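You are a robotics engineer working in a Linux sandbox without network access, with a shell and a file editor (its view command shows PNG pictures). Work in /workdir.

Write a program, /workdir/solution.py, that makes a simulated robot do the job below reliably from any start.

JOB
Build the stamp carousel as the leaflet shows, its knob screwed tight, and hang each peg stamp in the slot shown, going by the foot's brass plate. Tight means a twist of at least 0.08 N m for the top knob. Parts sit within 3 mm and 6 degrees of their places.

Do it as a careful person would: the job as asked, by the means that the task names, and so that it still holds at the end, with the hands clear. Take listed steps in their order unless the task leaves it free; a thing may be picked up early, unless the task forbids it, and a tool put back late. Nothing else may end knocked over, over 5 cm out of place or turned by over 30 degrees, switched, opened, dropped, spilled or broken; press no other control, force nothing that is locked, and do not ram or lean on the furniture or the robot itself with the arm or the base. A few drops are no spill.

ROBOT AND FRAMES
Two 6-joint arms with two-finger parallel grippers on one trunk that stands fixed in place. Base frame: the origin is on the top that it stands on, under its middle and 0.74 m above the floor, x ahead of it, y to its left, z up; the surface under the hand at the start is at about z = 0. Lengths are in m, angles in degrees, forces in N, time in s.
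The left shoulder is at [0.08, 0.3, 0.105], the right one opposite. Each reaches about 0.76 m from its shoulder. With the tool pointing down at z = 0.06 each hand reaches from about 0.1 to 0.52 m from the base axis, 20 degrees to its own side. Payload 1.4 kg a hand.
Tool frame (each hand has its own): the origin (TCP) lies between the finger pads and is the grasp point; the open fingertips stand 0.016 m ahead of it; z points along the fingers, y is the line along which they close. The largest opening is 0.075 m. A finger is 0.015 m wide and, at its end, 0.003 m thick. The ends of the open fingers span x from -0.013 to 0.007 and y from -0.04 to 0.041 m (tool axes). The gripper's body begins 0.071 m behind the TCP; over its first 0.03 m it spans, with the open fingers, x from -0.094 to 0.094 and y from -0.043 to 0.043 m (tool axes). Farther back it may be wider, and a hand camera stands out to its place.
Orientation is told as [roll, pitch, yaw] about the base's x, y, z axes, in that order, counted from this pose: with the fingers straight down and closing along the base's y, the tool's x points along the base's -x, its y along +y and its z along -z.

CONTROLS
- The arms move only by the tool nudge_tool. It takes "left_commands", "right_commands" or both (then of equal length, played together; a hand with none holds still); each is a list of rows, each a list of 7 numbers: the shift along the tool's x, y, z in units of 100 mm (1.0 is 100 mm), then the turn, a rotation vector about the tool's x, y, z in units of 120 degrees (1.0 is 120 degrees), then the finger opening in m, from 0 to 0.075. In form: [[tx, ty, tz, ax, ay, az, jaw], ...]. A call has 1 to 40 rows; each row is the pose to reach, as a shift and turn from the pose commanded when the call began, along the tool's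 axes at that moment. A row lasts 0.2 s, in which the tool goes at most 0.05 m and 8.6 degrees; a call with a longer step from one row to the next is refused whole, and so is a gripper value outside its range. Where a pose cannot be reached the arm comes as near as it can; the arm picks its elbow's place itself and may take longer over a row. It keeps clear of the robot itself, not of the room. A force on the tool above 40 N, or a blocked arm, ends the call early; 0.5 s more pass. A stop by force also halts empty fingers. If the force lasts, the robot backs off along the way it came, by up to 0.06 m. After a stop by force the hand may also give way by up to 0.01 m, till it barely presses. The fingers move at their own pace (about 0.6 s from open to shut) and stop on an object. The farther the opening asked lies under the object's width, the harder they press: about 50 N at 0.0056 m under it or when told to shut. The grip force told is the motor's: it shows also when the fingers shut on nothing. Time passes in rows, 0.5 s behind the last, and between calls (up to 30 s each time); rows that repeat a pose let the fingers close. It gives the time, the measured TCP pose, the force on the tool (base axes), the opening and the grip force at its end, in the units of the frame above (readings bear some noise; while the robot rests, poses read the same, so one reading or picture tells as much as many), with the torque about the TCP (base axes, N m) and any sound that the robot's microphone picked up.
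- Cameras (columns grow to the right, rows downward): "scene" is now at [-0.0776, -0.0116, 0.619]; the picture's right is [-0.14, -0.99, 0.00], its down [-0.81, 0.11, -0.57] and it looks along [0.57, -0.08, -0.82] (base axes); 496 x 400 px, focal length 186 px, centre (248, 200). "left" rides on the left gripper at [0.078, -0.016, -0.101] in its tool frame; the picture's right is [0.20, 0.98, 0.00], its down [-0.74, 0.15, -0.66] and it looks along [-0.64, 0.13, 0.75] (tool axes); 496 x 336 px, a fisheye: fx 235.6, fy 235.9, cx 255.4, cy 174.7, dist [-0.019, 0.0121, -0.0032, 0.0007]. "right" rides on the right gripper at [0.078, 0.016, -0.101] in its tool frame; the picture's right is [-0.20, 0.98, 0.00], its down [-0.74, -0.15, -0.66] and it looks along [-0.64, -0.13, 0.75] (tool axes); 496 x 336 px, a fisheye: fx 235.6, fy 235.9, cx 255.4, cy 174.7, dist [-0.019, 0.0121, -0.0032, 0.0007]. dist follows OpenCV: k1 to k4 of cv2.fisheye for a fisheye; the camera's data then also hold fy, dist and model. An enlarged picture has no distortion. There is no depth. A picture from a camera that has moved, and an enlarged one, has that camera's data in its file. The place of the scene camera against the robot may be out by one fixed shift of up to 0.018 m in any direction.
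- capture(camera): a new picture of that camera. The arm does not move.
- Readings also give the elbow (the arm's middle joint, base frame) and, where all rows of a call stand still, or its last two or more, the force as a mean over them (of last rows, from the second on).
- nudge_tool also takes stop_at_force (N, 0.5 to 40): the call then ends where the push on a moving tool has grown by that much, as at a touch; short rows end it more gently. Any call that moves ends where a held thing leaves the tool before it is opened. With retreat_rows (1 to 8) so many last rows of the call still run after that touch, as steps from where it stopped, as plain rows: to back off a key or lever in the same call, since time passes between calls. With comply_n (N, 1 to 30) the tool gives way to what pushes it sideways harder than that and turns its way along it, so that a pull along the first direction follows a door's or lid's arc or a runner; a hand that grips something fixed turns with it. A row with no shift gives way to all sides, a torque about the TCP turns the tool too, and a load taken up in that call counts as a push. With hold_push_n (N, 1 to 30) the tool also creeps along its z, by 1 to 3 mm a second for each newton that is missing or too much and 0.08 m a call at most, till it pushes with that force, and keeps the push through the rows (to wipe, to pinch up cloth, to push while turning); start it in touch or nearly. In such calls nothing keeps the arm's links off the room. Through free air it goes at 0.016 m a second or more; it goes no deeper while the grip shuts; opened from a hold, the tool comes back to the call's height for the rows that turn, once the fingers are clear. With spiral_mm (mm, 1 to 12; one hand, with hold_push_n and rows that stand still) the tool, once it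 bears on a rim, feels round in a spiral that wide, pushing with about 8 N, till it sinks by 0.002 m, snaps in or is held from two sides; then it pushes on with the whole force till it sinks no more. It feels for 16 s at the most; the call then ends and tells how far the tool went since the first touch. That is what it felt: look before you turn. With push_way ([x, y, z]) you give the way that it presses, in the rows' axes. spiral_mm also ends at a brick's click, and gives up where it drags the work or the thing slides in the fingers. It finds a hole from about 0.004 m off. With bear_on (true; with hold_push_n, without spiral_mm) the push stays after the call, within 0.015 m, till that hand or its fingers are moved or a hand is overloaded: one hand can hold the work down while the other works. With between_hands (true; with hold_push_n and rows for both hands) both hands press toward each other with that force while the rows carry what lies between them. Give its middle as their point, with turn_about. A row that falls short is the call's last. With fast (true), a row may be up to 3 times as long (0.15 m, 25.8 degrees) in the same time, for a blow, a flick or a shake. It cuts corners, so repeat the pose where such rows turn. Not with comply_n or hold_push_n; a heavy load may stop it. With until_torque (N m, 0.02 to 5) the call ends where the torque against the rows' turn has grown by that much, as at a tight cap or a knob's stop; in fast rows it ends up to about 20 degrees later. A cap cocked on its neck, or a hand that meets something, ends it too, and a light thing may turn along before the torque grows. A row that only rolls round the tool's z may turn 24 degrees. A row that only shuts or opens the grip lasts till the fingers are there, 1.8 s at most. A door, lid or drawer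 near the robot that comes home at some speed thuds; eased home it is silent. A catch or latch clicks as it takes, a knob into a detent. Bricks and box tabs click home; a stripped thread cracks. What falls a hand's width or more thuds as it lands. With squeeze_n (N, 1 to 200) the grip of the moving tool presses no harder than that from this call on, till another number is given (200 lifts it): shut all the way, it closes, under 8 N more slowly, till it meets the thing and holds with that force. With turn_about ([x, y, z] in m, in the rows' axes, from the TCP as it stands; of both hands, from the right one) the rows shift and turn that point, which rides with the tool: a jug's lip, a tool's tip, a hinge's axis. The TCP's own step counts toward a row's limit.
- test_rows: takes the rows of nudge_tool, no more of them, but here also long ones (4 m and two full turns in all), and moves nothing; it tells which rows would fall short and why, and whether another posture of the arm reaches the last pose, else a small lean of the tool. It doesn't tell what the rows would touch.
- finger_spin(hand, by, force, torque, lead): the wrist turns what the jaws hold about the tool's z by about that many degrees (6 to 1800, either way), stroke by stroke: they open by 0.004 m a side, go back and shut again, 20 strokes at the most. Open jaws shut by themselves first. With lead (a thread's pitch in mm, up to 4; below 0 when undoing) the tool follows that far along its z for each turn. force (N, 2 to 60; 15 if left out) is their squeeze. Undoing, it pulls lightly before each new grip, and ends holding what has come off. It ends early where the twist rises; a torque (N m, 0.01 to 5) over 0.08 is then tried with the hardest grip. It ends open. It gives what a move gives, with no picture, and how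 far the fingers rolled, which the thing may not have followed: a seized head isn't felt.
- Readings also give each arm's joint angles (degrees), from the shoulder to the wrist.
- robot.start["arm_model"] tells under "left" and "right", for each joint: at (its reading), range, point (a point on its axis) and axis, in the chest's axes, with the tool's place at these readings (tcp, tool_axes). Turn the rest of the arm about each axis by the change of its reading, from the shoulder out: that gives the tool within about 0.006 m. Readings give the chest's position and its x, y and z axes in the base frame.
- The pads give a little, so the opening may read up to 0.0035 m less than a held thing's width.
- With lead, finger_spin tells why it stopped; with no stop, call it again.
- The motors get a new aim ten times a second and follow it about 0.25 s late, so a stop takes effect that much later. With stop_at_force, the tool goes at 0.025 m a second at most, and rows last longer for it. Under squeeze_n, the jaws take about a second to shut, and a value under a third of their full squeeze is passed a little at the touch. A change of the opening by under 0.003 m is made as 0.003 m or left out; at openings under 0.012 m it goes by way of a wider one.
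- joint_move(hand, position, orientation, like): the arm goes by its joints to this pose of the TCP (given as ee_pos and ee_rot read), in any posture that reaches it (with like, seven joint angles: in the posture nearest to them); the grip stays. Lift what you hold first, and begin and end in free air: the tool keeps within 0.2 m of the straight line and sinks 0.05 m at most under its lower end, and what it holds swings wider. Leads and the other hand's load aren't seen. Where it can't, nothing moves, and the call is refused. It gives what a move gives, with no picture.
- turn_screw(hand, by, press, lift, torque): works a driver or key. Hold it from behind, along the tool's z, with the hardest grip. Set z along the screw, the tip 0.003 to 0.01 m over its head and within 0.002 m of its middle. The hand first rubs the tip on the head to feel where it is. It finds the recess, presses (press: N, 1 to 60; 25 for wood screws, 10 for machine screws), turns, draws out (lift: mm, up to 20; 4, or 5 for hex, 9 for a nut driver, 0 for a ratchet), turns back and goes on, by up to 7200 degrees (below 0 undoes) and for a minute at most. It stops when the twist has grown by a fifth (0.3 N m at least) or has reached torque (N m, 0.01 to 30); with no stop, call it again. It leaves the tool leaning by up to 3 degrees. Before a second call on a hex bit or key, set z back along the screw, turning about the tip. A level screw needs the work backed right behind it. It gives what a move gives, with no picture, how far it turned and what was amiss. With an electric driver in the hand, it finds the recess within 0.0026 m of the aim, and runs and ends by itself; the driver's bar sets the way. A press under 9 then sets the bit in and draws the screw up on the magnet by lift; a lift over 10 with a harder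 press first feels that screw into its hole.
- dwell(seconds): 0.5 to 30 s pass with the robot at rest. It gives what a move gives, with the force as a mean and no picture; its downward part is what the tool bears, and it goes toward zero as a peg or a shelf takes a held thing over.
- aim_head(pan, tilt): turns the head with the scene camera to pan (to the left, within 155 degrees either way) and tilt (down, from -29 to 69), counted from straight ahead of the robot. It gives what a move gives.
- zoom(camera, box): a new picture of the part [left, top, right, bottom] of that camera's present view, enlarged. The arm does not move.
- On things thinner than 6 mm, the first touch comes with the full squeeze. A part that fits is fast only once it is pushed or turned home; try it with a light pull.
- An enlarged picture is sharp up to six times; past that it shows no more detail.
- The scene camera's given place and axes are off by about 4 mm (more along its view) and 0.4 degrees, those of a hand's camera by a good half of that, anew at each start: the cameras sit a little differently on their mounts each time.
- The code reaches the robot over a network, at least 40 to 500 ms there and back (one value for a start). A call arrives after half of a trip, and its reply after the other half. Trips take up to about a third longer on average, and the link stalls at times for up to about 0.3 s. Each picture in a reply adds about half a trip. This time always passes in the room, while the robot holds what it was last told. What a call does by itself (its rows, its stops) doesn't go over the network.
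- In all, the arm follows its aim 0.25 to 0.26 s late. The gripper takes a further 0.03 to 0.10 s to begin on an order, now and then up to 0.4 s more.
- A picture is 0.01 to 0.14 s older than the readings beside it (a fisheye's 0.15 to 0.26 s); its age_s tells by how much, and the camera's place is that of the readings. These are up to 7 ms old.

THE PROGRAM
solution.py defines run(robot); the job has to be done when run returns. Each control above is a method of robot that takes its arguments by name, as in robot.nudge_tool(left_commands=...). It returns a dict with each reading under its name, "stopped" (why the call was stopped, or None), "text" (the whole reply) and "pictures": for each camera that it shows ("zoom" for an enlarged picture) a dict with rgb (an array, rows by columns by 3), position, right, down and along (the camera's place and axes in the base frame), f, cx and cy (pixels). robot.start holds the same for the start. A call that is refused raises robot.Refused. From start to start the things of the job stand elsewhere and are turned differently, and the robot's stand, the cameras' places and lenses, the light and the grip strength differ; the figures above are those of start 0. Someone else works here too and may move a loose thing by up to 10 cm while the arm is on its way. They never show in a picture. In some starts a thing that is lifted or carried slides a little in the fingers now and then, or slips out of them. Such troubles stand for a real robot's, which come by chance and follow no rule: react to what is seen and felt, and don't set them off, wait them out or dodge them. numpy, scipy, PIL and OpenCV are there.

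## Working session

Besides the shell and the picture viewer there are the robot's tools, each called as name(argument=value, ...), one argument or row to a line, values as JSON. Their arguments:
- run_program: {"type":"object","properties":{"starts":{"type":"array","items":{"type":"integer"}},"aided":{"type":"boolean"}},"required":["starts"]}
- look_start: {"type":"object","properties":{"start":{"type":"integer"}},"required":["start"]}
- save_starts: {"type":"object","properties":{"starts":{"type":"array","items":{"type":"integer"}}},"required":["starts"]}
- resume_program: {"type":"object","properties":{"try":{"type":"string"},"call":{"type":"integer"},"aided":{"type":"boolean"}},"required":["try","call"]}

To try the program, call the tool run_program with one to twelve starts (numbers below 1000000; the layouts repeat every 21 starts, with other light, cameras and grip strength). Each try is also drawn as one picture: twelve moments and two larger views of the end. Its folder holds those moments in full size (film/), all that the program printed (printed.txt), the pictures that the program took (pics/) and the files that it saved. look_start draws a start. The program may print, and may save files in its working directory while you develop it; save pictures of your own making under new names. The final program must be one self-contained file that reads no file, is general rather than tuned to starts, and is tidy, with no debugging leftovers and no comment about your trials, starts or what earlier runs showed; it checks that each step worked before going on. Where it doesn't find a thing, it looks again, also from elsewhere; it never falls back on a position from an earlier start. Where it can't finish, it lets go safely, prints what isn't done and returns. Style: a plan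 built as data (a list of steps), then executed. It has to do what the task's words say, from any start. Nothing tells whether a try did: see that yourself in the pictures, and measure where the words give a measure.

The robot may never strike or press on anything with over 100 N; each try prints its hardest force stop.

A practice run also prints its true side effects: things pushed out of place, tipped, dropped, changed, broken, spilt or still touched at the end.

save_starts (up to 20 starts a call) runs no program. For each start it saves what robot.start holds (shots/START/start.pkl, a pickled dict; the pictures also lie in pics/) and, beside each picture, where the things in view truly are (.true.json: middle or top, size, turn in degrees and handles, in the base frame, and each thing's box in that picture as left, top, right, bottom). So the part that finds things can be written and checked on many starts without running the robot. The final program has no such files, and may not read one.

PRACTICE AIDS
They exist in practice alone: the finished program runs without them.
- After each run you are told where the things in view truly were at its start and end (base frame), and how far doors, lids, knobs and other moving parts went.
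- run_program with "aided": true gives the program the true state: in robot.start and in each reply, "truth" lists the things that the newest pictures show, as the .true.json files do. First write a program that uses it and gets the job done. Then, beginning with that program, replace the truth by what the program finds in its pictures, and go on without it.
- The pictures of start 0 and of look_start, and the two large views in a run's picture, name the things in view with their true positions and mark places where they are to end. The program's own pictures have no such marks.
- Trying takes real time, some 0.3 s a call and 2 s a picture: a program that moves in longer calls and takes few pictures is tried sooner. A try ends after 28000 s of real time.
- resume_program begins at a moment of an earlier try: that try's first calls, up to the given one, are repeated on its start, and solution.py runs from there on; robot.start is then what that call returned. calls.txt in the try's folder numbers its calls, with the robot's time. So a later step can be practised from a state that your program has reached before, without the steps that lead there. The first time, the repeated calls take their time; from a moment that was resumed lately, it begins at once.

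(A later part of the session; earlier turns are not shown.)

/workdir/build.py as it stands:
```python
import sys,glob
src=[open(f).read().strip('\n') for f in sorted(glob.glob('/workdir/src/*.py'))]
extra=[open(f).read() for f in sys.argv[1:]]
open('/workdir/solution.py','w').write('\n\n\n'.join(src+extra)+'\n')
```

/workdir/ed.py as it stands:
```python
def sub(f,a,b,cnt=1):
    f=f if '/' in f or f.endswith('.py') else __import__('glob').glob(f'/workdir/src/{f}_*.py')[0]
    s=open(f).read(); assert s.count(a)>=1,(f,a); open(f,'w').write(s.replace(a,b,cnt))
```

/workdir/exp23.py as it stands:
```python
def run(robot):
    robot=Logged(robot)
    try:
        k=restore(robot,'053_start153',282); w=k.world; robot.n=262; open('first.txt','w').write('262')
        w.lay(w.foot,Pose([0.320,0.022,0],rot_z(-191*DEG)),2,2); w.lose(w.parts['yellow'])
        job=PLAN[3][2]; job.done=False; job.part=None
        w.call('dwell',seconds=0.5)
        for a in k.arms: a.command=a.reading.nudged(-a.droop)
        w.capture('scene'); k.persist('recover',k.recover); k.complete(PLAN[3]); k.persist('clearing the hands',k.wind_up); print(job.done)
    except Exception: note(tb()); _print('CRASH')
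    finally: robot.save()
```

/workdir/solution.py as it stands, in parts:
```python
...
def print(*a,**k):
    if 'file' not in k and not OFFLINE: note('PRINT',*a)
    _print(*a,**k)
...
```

View /workdir/o.png

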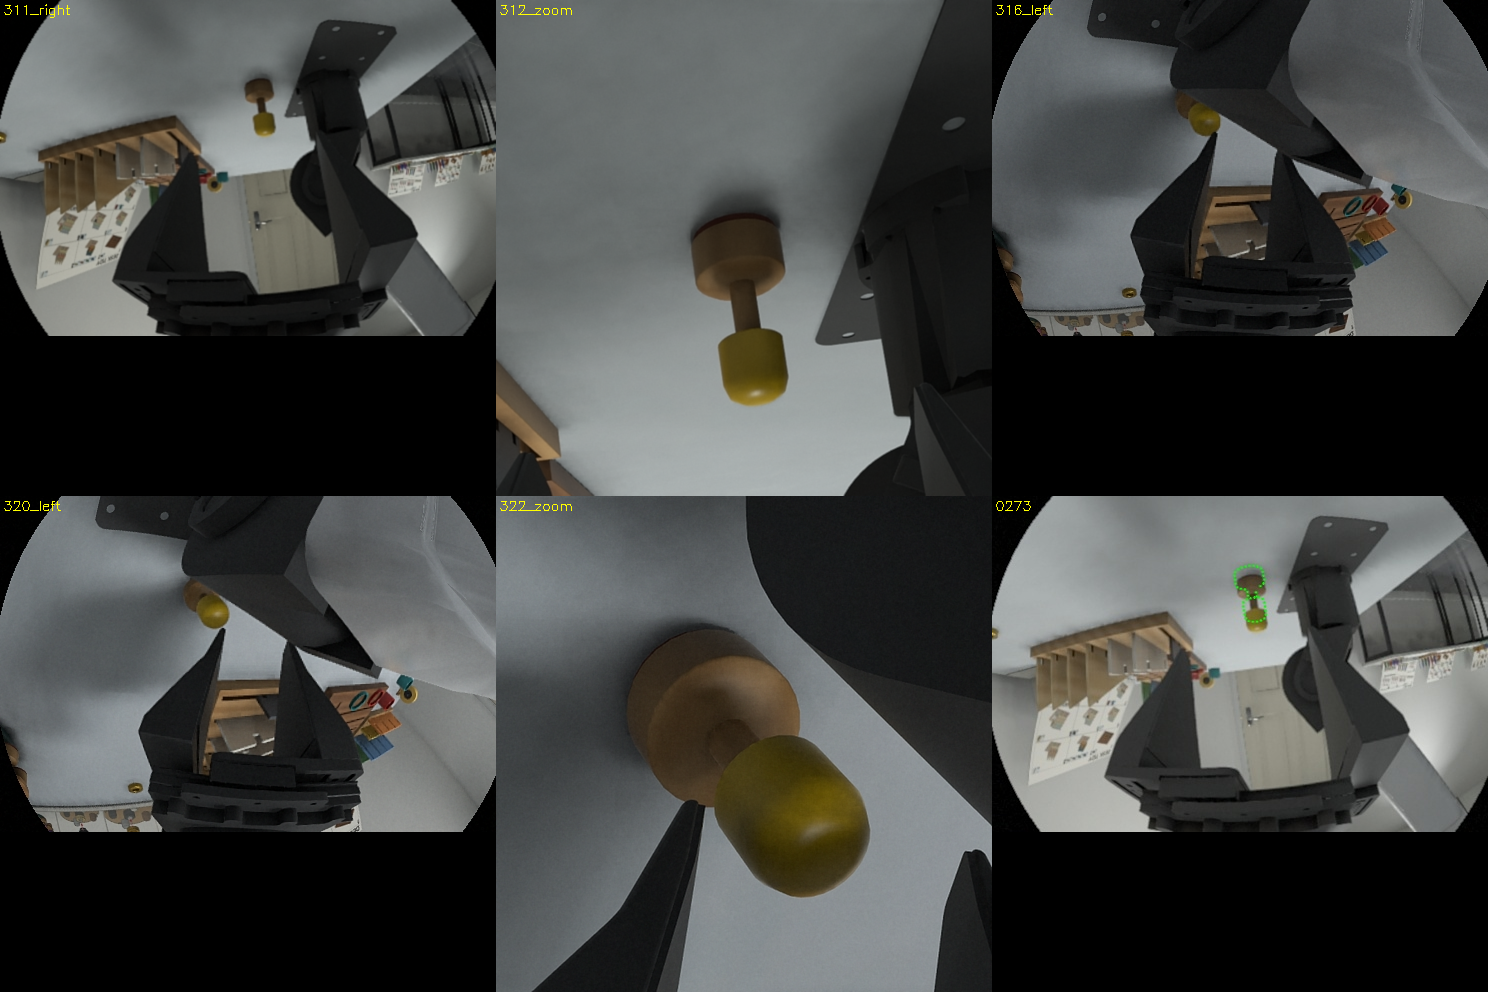

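```bash
cd /workdir; cat src/n_plan.py; cat src/h_find.py
```

```text
# ---------------------------------------------------------------- the plan

# The ways of fitting a part: its kind of seat, the skill that fits it, and the skill that finishes and confirms it.
THREADING = SpindleSeat, Worker.thread, Worker.confirm_threaded
HANGING = SlotSeat, Worker.hang, Worker.confirm_hung
SCREWING = StudSeat, Worker.start_knob, Worker.tighten


class Job:
    """Any one of these parts is to go to a seat."""

    def __init__(self, name, choices, way, *place):
        self.name, self.choices, self.place = name, choices, place
        self.seat_kind, self.fit, self.finish = way
        self.part, self.looks, self.misses, self.done = None, 0, 0, False

    def seat(self, world, part):
        return self.seat_kind(world, part, *self.place)


def make_plan():
    """The leaflet's steps in their order. The jobs within one step may go in any order."""
    collars, sleeves = ('collar1', 'collar2'), ('sleeve1', 'sleeve2')
    return [
        [Job('the lower collar', collars, THREADING, 12 * MM)],
        [Job('the lower sleeve', sleeves, THREADING, 20 * MM)],
        [Job('the large wheel', ['lwheel'], THREADING, 56 * MM)],
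        [Job(f'the large {colour} stamp', [colour], HANGING, 'lwheel', slot) for slot, colour in enumerate(LARGE)],
        [Job('the upper sleeve', sleeves, THREADING, 74 * MM)],
        [Job('the small wheel', ['swheel'], THREADING, 110 * MM)],
        [Job(f'the small {colour} stamp', [colour], HANGING, 'swheel', slot) for slot, colour in enumerate(SMALL)],
        [Job('the upper collar', collars, THREADING, 128 * MM)],
        [Job('the knob', ['knob'], SCREWING, 136 * MM)],
    ]


class Builder(Worker):
    """Carries out the plan."""
    ATTEMPTS = 12

    def part_for(self, job):
        """The job's part: the one on its seat or in a hand, else the one on the table that is nearest to the foot."""
        if job.part and job.part.mounted and job.part.known:
            return job.part
        parts = [part for part in map(self.world.parts.get, job.choices) if part.known and not part.mounted]
        if not parts or not self.world.foot.known:
            raise Trouble('a part is not found')
        return min(parts, key=lambda part: (not part.held, self.from_foot(part)))

    def from_foot(self, part):
        return norm(self.world.pose(part).p - self.world.pose(self.world.foot).p)

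    def in_order(self, jobs):
        """The jobs that are not done, one by one: next is that whose part is nearest to the foot, of those whose seat is free."""
        def rank(job):
            try:
                part = self.part_for(job)
            except Trouble:
                return 2, 0
            return bool(job.seat(self.world, part).blockers()), self.from_foot(part)

        waiting = [job for job in jobs if not job.done]
        while waiting:
            yield waiting.pop(waiting.index(min(waiting, key=rank)))

    def spare_seats(self, part):
        """Places on the table for a part, each with its arm. It stays the way up that it is; a lying one is laid across."""
        world, pose = self.world, self.world.pose(part)
        slope = -pose.axis @ part.parent.pose.axis if part.held else pose.axis[2]
        rest = Pose() if slope > 0.7 else on_its_side(part) if slope > -0.75 else on_its_head(part)
        for arm in [part.parent] if part.held else sorted(self.arms, key=lambda arm: norm(arm.shoulder - pose.p)):
            for place in spare_places(world, part, arm):
                for across in vec(80, -80)[:1 + (abs(rest.axis[2]) < 0.5)] * DEG:
                    yield arm, TableSeat(Space(world, [part]), Pose(place, rot_z(azimuth(place - arm.shoulder) + across)) @ rest)

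    def move_to_spare(self, part, leans=(0,)):
        """Moves a part, or puts a held one down, to a roomy place. Tells whether there was a way to."""
        if part.loose:
            self.examine(part)
        for arm, seat in list(self.spare_seats(part)):
            if not part.held:
                pick = choose_pick(self.world, part, seat, [arm], leans)
                if not pick:
                    continue
                self.take(part, pick)
            choice = choose_turn(seat, [self.grip_on(part)])
            if choice:
                self.put_down(part, seat, *choice)
                return True
        return False

    def set_aside(self, part):
        """Gets a part out of the way. Where the fingers find no room round it, the carousel or a neighbour makes way.

        A stamp that stands close by an arm's column is taken with the hand leaning sideways.
        """
        if not self.move_to_spare(part):
            covered = self.world.parts['lwheel'].mounted and not part.perched and self.from_foot(part) < 0.125
            if part.held:
                self.let_down(part)
            elif part.loose and not (covered and self.push_carousel(part)):
                neighbours = Space(self.world, [part]).neighbours([self.world.pose(part)], skin_points(part), 0.03)
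                if not any(map(self.move_to_spare, neighbours)) and part.kind.endswith('stamp'):
                    self.move_to_spare(part, leans=(26, -26))
            raise Trouble(f'{part.name} was hard to set aside')

    def clear_away(self, but=None):
        """Sets aside what is in a hand or has fallen onto a disc."""
        for part in sorted(self.world.parts.values(), key=lambda part: not part.held):
            if part is not but and (part.held or part.perched):
                self.set_aside(part)

    def make_room(self, plan):
        """Goes through the plan in thought, and sets aside the parts that the growing carousel would shut in."""
        world, shut_in = self.world, []
        self.clear_away()
        with world.supposing():
            for job in (job for step in plan for job in self.in_order(step)):
                part = self.part_for(job)
                seat = job.seat(world, part)
                if world.parts['lwheel'].mounted and self.from_foot(part) < 0.18:
                    pick = choose_pick(world, part, seat, self.arms)
                    if not pick or pick.crowding > 8:
                        shut_in.append(part)
                world.put(part, seat.parent, seat.home, np.zeros(6))
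        for part in shut_in:
            self.set_aside(part)

    def pick_for(self, job, part):
        """The easiest way to take a part for its seat. Either end of a toppled collar or sleeve may become the upper one."""
        world, seat, pose = self.world, job.seat(self.world, part), self.world.pose(part)
        if upright(pose):
            return choose_pick(world, part, seat, self.arms)
        picks = {}
        for way_up in [pose, pose @ on_its_head(part)][:1 + part.reversible]:
            world.lay(part, way_up, 2, 3)
            picks[way_up] = choose_pick(world, part, OtherHand(world, part, seat), self.arms)
        way_up = min(picks, key=lambda way_up: picks[way_up].cost if picks[way_up] else np.inf)
        world.lay(part, way_up, 2, 3)
        return picks[way_up]

    def fetch(self, job, part):
        """Frees the job's seat and takes its part."""
        world = self.world
        while job.seat(world, part).blockers():
            self.set_aside(job.seat(world, part).blockers()[0])
        if part.name == 'lwheel':
            self.square_hole(part)
        self.examine(part)
        pick = self.pick_for(job, part)
        if not pick:
            self.set_aside(part)
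            raise Trouble(f'{part.name} was hard to reach')
        self.take(part, pick)

    def grip_for(self, part, seat):
        """The grip and turn in which a held part goes to its seat, or None. One held across changes hands first, as a rule."""
        grip = self.grip_on(part)
        choice = choose_turn(seat, [grip]) if grip.from_above or part.kind == 'collar' and grip.tilt < 80 * DEG else None
        if not choice and not grip.from_above and self.pass_over(part, seat):
            choice = choose_turn(seat, [self.grip_on(part)])
        return choice

    def mount(self, job, part):
        """Brings the job's part to its seat. Returns the arm that did it."""
        if part.held and job.misses >= 2:
            self.set_aside(part)
            part.last_place = self.world.pose(part).p
        if not part.held:
            job.misses = 0
            self.fetch(job, part)
        seat = job.seat(self.world, part)
        choice = not seat.blockers() and self.grip_for(part, seat)
        if not choice:
            self.set_aside(part)
            raise Trouble(f'{part.name} needs another grip')
        job.part, job.looks, job.misses = part, 0, job.misses + 1
        self.world.bound_for = {part: seat}
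        job.fit(self, part, seat, *choice)
        return choice[0].arm

    def revisit(self, job, part):
        """Brings a hand over a part that is on its seat. Returns that arm."""
        seat = job.seat(self.world, part)
        grip, turn = self.grip_at(part, seat)
        self.hover(grip.arm, grip.tool(seat.over, turn), grip.ajar)
        return grip.arm

    def note_landing(self, part, seat):
        """Counts a fallen part as mounted if it has landed on its seat, or in its slot."""
        place = self.world.pose(seat.parent).inverse() @ self.world.pose(part)
        nearest = min(seat.landings(part), key=lambda landing: norm(landing.p - place.p))
        if upright(place) and norm(nearest.p - place.p) < 4 * MM and nearest.p[2] < seat.home.p[2] + 1 * MM:
            self.world.put(part, seat.parent, nearest, (1.5, 1.5, 1, 1.5, 1.5, 3 * part.keyed), part.middle)

    def attempt(self, job):
        """Fits the job's part and makes sure of it. A part that went home by feel, and that two looks do not refute, counts."""
        world, part = self.world, self.part_for(job)
        self.clear_away(but=part)
        if part.perched and part is job.part:
            self.note_landing(part, job.seat(world, part))
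        arm = self.revisit(job, part) if part.mounted else self.mount(job, part)
        seat = job.seat(world, part)
        seen, job.looks = job.finish(self, part, seat, arm), job.looks + 1
        if seen is False:
            if not part.keyed:
                self.seek_fallen(part)
            raise Trouble(f'{part.name} is not seen on its seat')
        if seen is None and job.looks < 2:
            raise Trouble(f'{part.name} needs a second look')
        job.done = True

    def seek_fallen(self, part):
        """Looks on the table for a part that was not seen on its seat. If it is not there, the seat has to be looked at again."""
        place = part.parent, self.world.local(part), HUNG, part.pivot
        self.world.lose(part)
        try:
            self.recover()
        finally:
            if not part.known:
                self.world.put(part, *place)

    def recover(self):
        """Brings the hands into free air and apart, and looks for missing parts."""
        for arm in self.arms:
            self.back_out(arm)
        if self.world.unknown():
            self.survey()
        elif not any(map(self.parked, self.arms)):
            self.park_both()

    def persist(self, name, action, *arguments):
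        """Tries an action till it works or the attempts are used up, shunning the poses at which it went wrong."""
        self.steady = set()
        for arm in self.arms:
            arm.target, arm.mishaps = None, []
        for attempt in range(self.ATTEMPTS):
            try:
                if attempt:
                    self.recover()
                return action(*arguments)
            except Trouble as trouble:
                print(f'{name}: {trouble}')
                for arm in self.arms:
                    arm.target, arm.mishaps = None, arm.mishaps + [arm.target] * bool(arm.target)

    def inspect(self, jobs):
        """Looks at the carousel from the head, and reopens the jobs whose stamps seem to have left their seats."""
        world = self.world
        self.park_both()
        seen = world.measure(world.zoom('scene', world.pose(world.foot)(SPINDLE_TOP / 2 * UP), 0.22))
        for job in jobs:
            if job.done and job.seat_kind is SlotSeat:
                job.done = seen.get(job.part.name) is not False and self.off_seat(job.part, job.seat(world, job.part)) < 2.5 * MM

    def complete(self, jobs):
        """Works through the jobs, inspects them and mends what is amiss. Tells whether all are done."""
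        for job in self.in_order(jobs):
            self.persist(job.name, self.attempt, job)
        if len(jobs) > 1:
            self.persist('the inspection', self.inspect, jobs)
            for job in self.in_order(jobs):
                self.persist(job.name, self.attempt, job)
        return all(job.done for job in jobs)

    def wind_up(self):
        self.recover()
        try:
            self.clear_away()
        finally:
            self.park_both()

    def build(self, plan):
        jobs = [job for step in plan for job in step]
        self.persist('finding the parts', self.get_ready)
        self.persist('making room', self.make_room, plan)
        for step in plan + [jobs]:
            if not self.complete(step):
                break
        self.persist('clearing the hands', self.wind_up)
        for part in filter(None, map(self.load, self.arms)):
            self.persist('letting go', self.let_down, part)
        undone = [job.name for job in jobs if not job.done]
        print('Not done: ' + ', '.join(undone) if undone else 'The carousel is built.')


def run(robot):
    Builder(World(robot)).build(make_plan())
# ---------------------------------------------------------------- finding parts

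WORK_AREA, CLUTTER_HEIGHT = ((0.07, 0.55), (-0.41, 0.41)), 0.105


def probes(part):
    """Points within the part's main pieces, by material, the most telling material first."""
    groups = {}
    for piece in part.shape:
        if piece.kind != 'mark' and piece.material not in ('steel', 'rubber') and piece.radius > 0.012:
            reach = np.abs(piece.points[:, :2]).max()
            rings = ((0.35, 0), (0.6, 0), (0.92, 0)) if reach > 0.03 else ((0.8, -0.7), (0.8, 0.7))
            groups[piece.material] = np.vstack([circle(out * reach, piece.centre[2] + up * piece.half_height, 10)
                                                for out, up in rings])
    if part.kind.endswith('stamp'):
        size = DIM[part.kind]
        groups['wood'] = np.vstack([groups['wood'], np.linspace(size['z2'] + 3, size['z3'] - 3, 10)[:, None] * MM * UP])
    return sorted(groups.items(), key=lambda item: (item[0] in ('white', 'grey'), item[0] == ('hub' if part.keyed else 'wood')))


def on_its_side(part):
    """The pose in which a part lies on the table over the origin, pointing along x."""
    points = np.vstack([piece.points for piece in part.shape]) - part.middle * UP
    R = max((rot_y(angle) for angle in np.arange(88, 100) * DEG), key=lambda R: (points @ R[2]).min())
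    return Pose(-(points @ R[2]).min() * UP, R) @ Pose(-part.middle * UP)


def on_its_head(part):
    return Pose(2 * part.middle * UP, rot_x(np.pi))


def toppled(part):
    """The poses in which a part can come to rest over the origin after a fall. A wheel leans, with its rim on the ground."""
    if part.keyed:
        return [Pose(part.radius * np.sin(tilt) * UP, rot(tilt * level(angle)))
                for tilt in vec(10, 22, 34) * DEG for angle in np.arange(0, 360, 30) * DEG]
    return [Pose(R=rot_z(angle)) @ on_its_side(part) for angle in np.arange(0, 360, 20) * DEG]


class Finder:
    """Looks in one picture for parts whose place is not known."""

    def __init__(self, world, sighting, area):
        self.world, self.sighting, self.maps = world, sighting, {}
        self.area = table_grid(area, 3 * MM).reshape(-1, 3)
        self.search_on(None)

    def search_on(self, support):
        """Turns the search to the table (None) or to a part's disc, and notes which pixels are explained by what is known."""
        world, view = self.world, self.sighting.view
        self.camera, self.grid = world.camera(self.sighting.camera, view, world.belief.x)[0], self.area
        if support:
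            (middle, radius, half), place = cylinders_of(support)[0], world.pose(support).p
            self.grid = self.area[np.linalg.norm((self.area - place)[:, :2], axis=1) < radius] + (place[2] + middle + half) * UP
        bodies = {name: body[:2] for name, body in world.bodies(self.sighting.camera, world.belief.x).items()}
        self.taken = np.zeros((view.height, view.width), np.uint8)
        for outline in sorted(outlines(view, self.camera, bodies), key=lambda o: self.camera(o.pose(o.piece.centre))[2]):
            self.taken[outline.mask(view, 1) > 0] = not support or outline.piece is not support.shape[0]

    def suits(self, material, points):
        """How well the colours at each set of points suit the material."""
        if material not in self.maps:
            white = 'white' if self.world.parts['grey'].known else 'lit'
            faces = dict(wood=['wood', 'rubber'], white=[white]).get(material, [material])
            self.maps[material] = np.max([likeness(self.sighting.image, face) for face in faces], 0).astype(np.float32)
        return self.mean_over(points, lambda uv: sample(self.maps[material], uv))

    def mean_over(self, points, value_at):
        """The mean of a value over each set of points, leaving out those that are hidden."""
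        X = self.camera.inverse()(points)
        uv = self.sighting.view.project(X)
        clear = (sample(self.taken, uv) == 0) & self.sighting.view.shows(uv) & (X[..., 2] > 0)
        return (value_at(uv) * clear).sum(-1) / np.maximum(clear.sum(-1), 0.5 * clear.shape[-1])

    def blends_in(self, material, points, around):
        """How much the surroundings of each set of points look like the material too."""
        if material != 'black':
            return self.suits(material, around)
        image = self.sighting.image
        inside = np.median(sample(image, self.sighting.view.project(self.camera.inverse()(points))), 1)[:, None]
        return self.mean_over(around, lambda uv: sameness(inside, sample(image, uv), material))

    def candidates(self, part, rests, count):
        """The poses at which the picture's colours suit the part best."""
        groups, found = probes(part), []
        for rest in rests:
            places, score = self.grid, 1.0
            for material, points in groups:
                score = score * self.suits(material, places[:, None] + rest(points))
                places, score = places[score > 0.08], score[score > 0.08]
            material, points = groups[0]
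            middle = rest(points).mean(0)
            around = circle(np.linalg.norm(rest(points) - middle, axis=1).max() + 0.02, 0, 12)
            score = score * (1 - self.blends_in(material, places[:, None] + rest(points), places[:, None] + middle + around))
            found += [(score[i], rest.shifted(places[i])) for i in np.argsort(-score)[:300]]
        best, middle, alike = [], groups[0][1].mean(0), 0.97 if part.keyed else 0.8
        for score, pose in sorted(found, key=lambda item: -item[0]):
            apart = (norm(pose(middle) - other(middle)) > 0.02 or pose.axis @ other.axis < alike for other in best)
            if len(best) < count and all(apart):
                best.append(pose)
        return best

    def turned_right(self, part, pose):
        """The foot with its plate, or a wheel with its slots, where the picture has them."""
        angles = np.arange(0, 360, 2) * DEG
        if part.name == 'foot':
            material, sign = 'brass', 1
            points = np.array([[x, y, DIM['foot']['h']] for x in (33, 43) for y in (-15, -8, 0, 8, 15)]) * MM
        else:
            slots, first, radius = SLOTS[part.name]
            material, sign = 'wood', -1
            points = np.array([(radius + more) * level(first + k * 2 * np.pi / slots) + 2 * MM * UP
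                               for k in range(slots) for more in (0, 0.005, 0.01)])
        shifts = [vec(x, y, 0) * MM for x in (-4, -2, 0, 2, 4) for y in (-4, -2, 0, 2, 4)]
        turned_points = np.array([points @ rot_z(a).T for a in angles])
        score = sign * self.suits(material, pose(np.array(shifts)[:, None, None] + turned_points))
        return pose @ Pose(R=rot_z(angles[cv2.blur(score.max(0)[None].astype(np.float32), (3, 1)).argmax()]))

    def tried(self, part, pose, expected=False):
        """How well the part suits the picture near this pose, and its best pose. Where it is `expected`, any edges will do."""
        world = self.world
        world.lay(part, self.turned_right(part, pose) if part.keyed else pose, 3, 4 if part.keyed else 10)
        tally, pose = world.fit_alone(self.sighting, part)
        world.forget(part)
        colour = min(self.suits(material, pose(points)) for material, points in probes(part))
        plenty = max(12, 7 * MM * self.sighting.view.f[0] / norm(pose.p - self.camera.p))
        return (tally.share if expected else tally.likeness) * min(1, tally.count / plenty) * min(1, colour / 0.35), pose

    def clutter(self):
        """The faces (normal, offset) of a block round each large wooden thing that is no part of the job."""
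        places = table_grid(((0.07, 0.62), (-0.52, 0.52)), 2 * MM)
        wood = (self.suits('wood', places[:, :, None]) > 0.3).astype(np.uint8)
        wood = cv2.morphologyEx(cv2.morphologyEx(wood, cv2.MORPH_OPEN, np.ones((3, 3))), cv2.MORPH_CLOSE, np.ones((5, 5)))
        count, labels = cv2.connectedComponents(wood)
        patches = [places[labels == k] for k in range(1, count)]
        return [ConvexHull(np.vstack([patch, patch + CLUTTER_HEIGHT * UP])).equations
                for patch in patches if len(patch) * (2 * MM) ** 2 > 0.01]

    def guesses(self, part):
        """Scores and poses for a part. One that got lost may lie toppled, or on a disc, or at the seat it was bound for."""
        world = self.world
        discs = [disc for disc in world.parts.values() if part.strayed and disc.keyed and disc.known and not disc.held]
        ways = [([Pose()], 2 if part.keyed else 5, 0.02)]
        if part.strayed:
            ways += [(toppled(part), 10, -0.06 * part.keyed)] + [([on_its_head(part)], 3, 0)] * (part.kind == 'knob')
        for support in [None] + discs:
            self.search_on(support)
            for rests, count, bias in ways:
                for score, pose in (self.tried(part, pose) for pose in self.candidates(part, rests, count)):
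                    if not (support and Space(world).gaps(pose, skin_points(part)).min() < -3 * MM):
                        yield score + bias - 0.05 * bool(support), pose
        seat = world.bound_for.get(part)
        if seat and seat.parent.known:
            self.taken[:] = 0
            for place in seat.landings(part):
                yield self.tried(part, world.pose(seat.parent) @ place, expected=True)

    def ranking(self, part, earlier=()):
        """The guesses worth a second look, the best first. Given those of an `earlier` picture, it adds to their scores."""
        self.taken[:] = 0
        again = [(score + more, pose) for score, pose in earlier for more, pose in [self.tried(part, pose)]]
        return sorted((guess for guess in again or self.guesses(part) if guess[0] > 0.4), key=lambda guess: -guess[0])

    def find(self, parts, least):
        """Places those parts in the world whose score is high enough. Returns doubtful places of those that got lost."""
        leads = []
        for part in sorted(parts, key=lambda part: part.name not in LARGE):
            guesses, places = self.ranking(part), []
            if guesses and guesses[0][0] > least:
                self.world.lay(part, guesses[0][1], 100, 20)
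                self.world.measure(self.sighting, [part.name], aligned=True)
            elif part.last_place is not None:
                for place in (pose(part.middle * UP) for _, pose in guesses):
                    places += [place] * all(norm(place - other) > 0.03 for other in places)
                leads += [(part, place) for place in places[:3]]
        return leads
```

```bash
cd /workdir; cp -r src src_055; cat > p55.py <<'EOF'
from ed import sub
sub('l',"""        for (arm, tool), least in zip(views, (0.45, 0.85)):
""","""        for (arm, tool), least in zip(views, (0.45, 0.85)) if len(views) > 1 else ():
""")
EOF
python3 p55.py && python3 build.py dev.py exp23.py && diff -r src src_055
```

```text
diff -r src/l_look.py src_055/l_look.py
136c136
<         for (arm, tool), least in zip(views, (0.45, 0.85)) if len(views) > 1 else ():
---
>         for (arm, tool), least in zip(views, (0.45, 0.85)):
```

resume_program(
  try="052_start153",
  call=262,
)

```text
start 153: the program ran to its end; ended at 508 s after 55 calls; force stops 0; side effects: none; picture: runs/056_start153/film.png
truly, at the start (base frame, m): carousel foot middle [0.32, 0.022, 0.073], turned -101.0 degrees; brass collar middle [0.462, 0.242, 0.004], turned -169.0 degrees; spindle sleeve middle [0.436, 0.138, 0.018], turned 166.0 degrees; large slotted wheel middle [0.414, -0.198, 0.009], turned -87.0 degrees; spindle sleeve middle [0.497, 0.005, 0.018], turned 162.0 degrees; small slotted wheel middle [0.156, 0.004, 0.009], turned -77.0 degrees; brass collar middle [0.397, 0.262, 0.004], turned 173.0 degrees; large red peg stamp middle [0.253, 0.18, 0.027], turned -150.0 degrees; large orange peg stamp middle [0.389, 0.215, 0.027], turned -175.0 degrees; large yellow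 peg stamp middle [0.199, 0.257, 0.027], turned -151.0 degrees; large green peg stamp middle [0.346, 0.122, 0.027], turned 167.0 degrees; large teal peg stamp middle [0.196, 0.11, 0.027], turned -171.0 degrees; large blue peg stamp middle [0.332, 0.189, 0.027], turned -143.0 degrees; large purple peg stamp middle [0.145, 0.135, 0.027], turned 164.0 degrees; large pink peg stamp middle [0.286, 0.28, 0.027], turned -163.0 degrees; small white peg stamp middle [0.168, -0.197, 0.024], turned 163.0 degrees
truly, at the end (base frame, m): carousel foot middle [0.32, 0.022, 0.073], turned -101.0 degrees; brass collar middle [0.462, 0.242, 0.004], turned -169.0 degrees; large slotted wheel middle [0.32, 0.022, 0.065], turned -100.0 degrees; spindle sleeve middle [0.497, 0.005, 0.018], turned 162.0 degrees; small slotted wheel middle [0.156, 0.004, 0.009], turned -77.0 degrees; large red peg stamp middle [0.256, 0.009, 0.053], turned -108.0 degrees; large orange peg stamp middle [0.284, -0.033, 0.053], turned 91.0 degrees; large yellow peg stamp middle [0.334, -0.042, 0.053], turned 167.0 degrees; large green peg stamp middle [0.375, -0.013, 0.053], turned -116.0 degrees; large teal peg stamp middle [0.384, 0.035, 0.053], turned -139.0 degrees; large blue peg stamp middle [0.355, 0.077, 0.053], turned -96.0 degrees; large purple peg stamp middle [0.305, 0.086, 0.053], turned 128.0 degrees; large pink peg stamp middle [0.264, 0.057, 0.053], turned 153.0 degrees; small white peg stamp middle [0.168, -0.197, 0.024], turned 163.0 degrees; small black peg stamp middle [0.262, -0.337, 0.024], turned -159.0 degrees; small grey peg stamp middle [0.271, -0.195, 0.024], turned -153.0 degrees
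the large yellow stamp: yellow was hard to set aside
True
```

```bash
cd /workdir; cp -r src src_057; python3 build.py; awk 'length>130' solution.py | wc -l; python3 -c "import solution; print('ok')"; wc -l solution.py; grep -n -i -E "open\(|pickle|truth|debug|todo|start [0-9]|trial|earlier run" solution.py; head -40 solution.py; cp solution.py solution_057_clean.py
```

```text
0
ok
2840 solution.py
"""Builds the stamp carousel as its leaflet shows.

The parts are found, and followed in the fingers, by fitting their outlines to pictures. The same fits correct the
cameras' places and the arms' readings, so that all moves are made in true poses. The plan (`make_plan`, at the end)
is a list of steps. Each job in it is confirmed by sight; after a mishap the robot looks round and tries it again.
"""
from contextlib import contextmanager
from itertools import chain, product

import cv2
import numpy as np
from scipy.spatial import ConvexHull
from scipy.spatial.distance import cdist
from scipy.spatial.transform import Rotation

MM = 1e-3
DEG = np.pi / 180
UP = np.array([0.0, 0.0, 1.0])


# ---------------------------------------------------------------- geometry

def vec(*values):
    return np.array(values, float)


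def norm(v):
    return float(np.linalg.norm(v))


def unit(v):
    return v / max(norm(v), 1e-12)


def skew(v):
    return np.array([[0, -v[2], v[1]], [v[2], 0, -v[0]], [-v[1], v[0], 0]])


def rot(v):
    """Rotation matrix of a rotation vector."""
```

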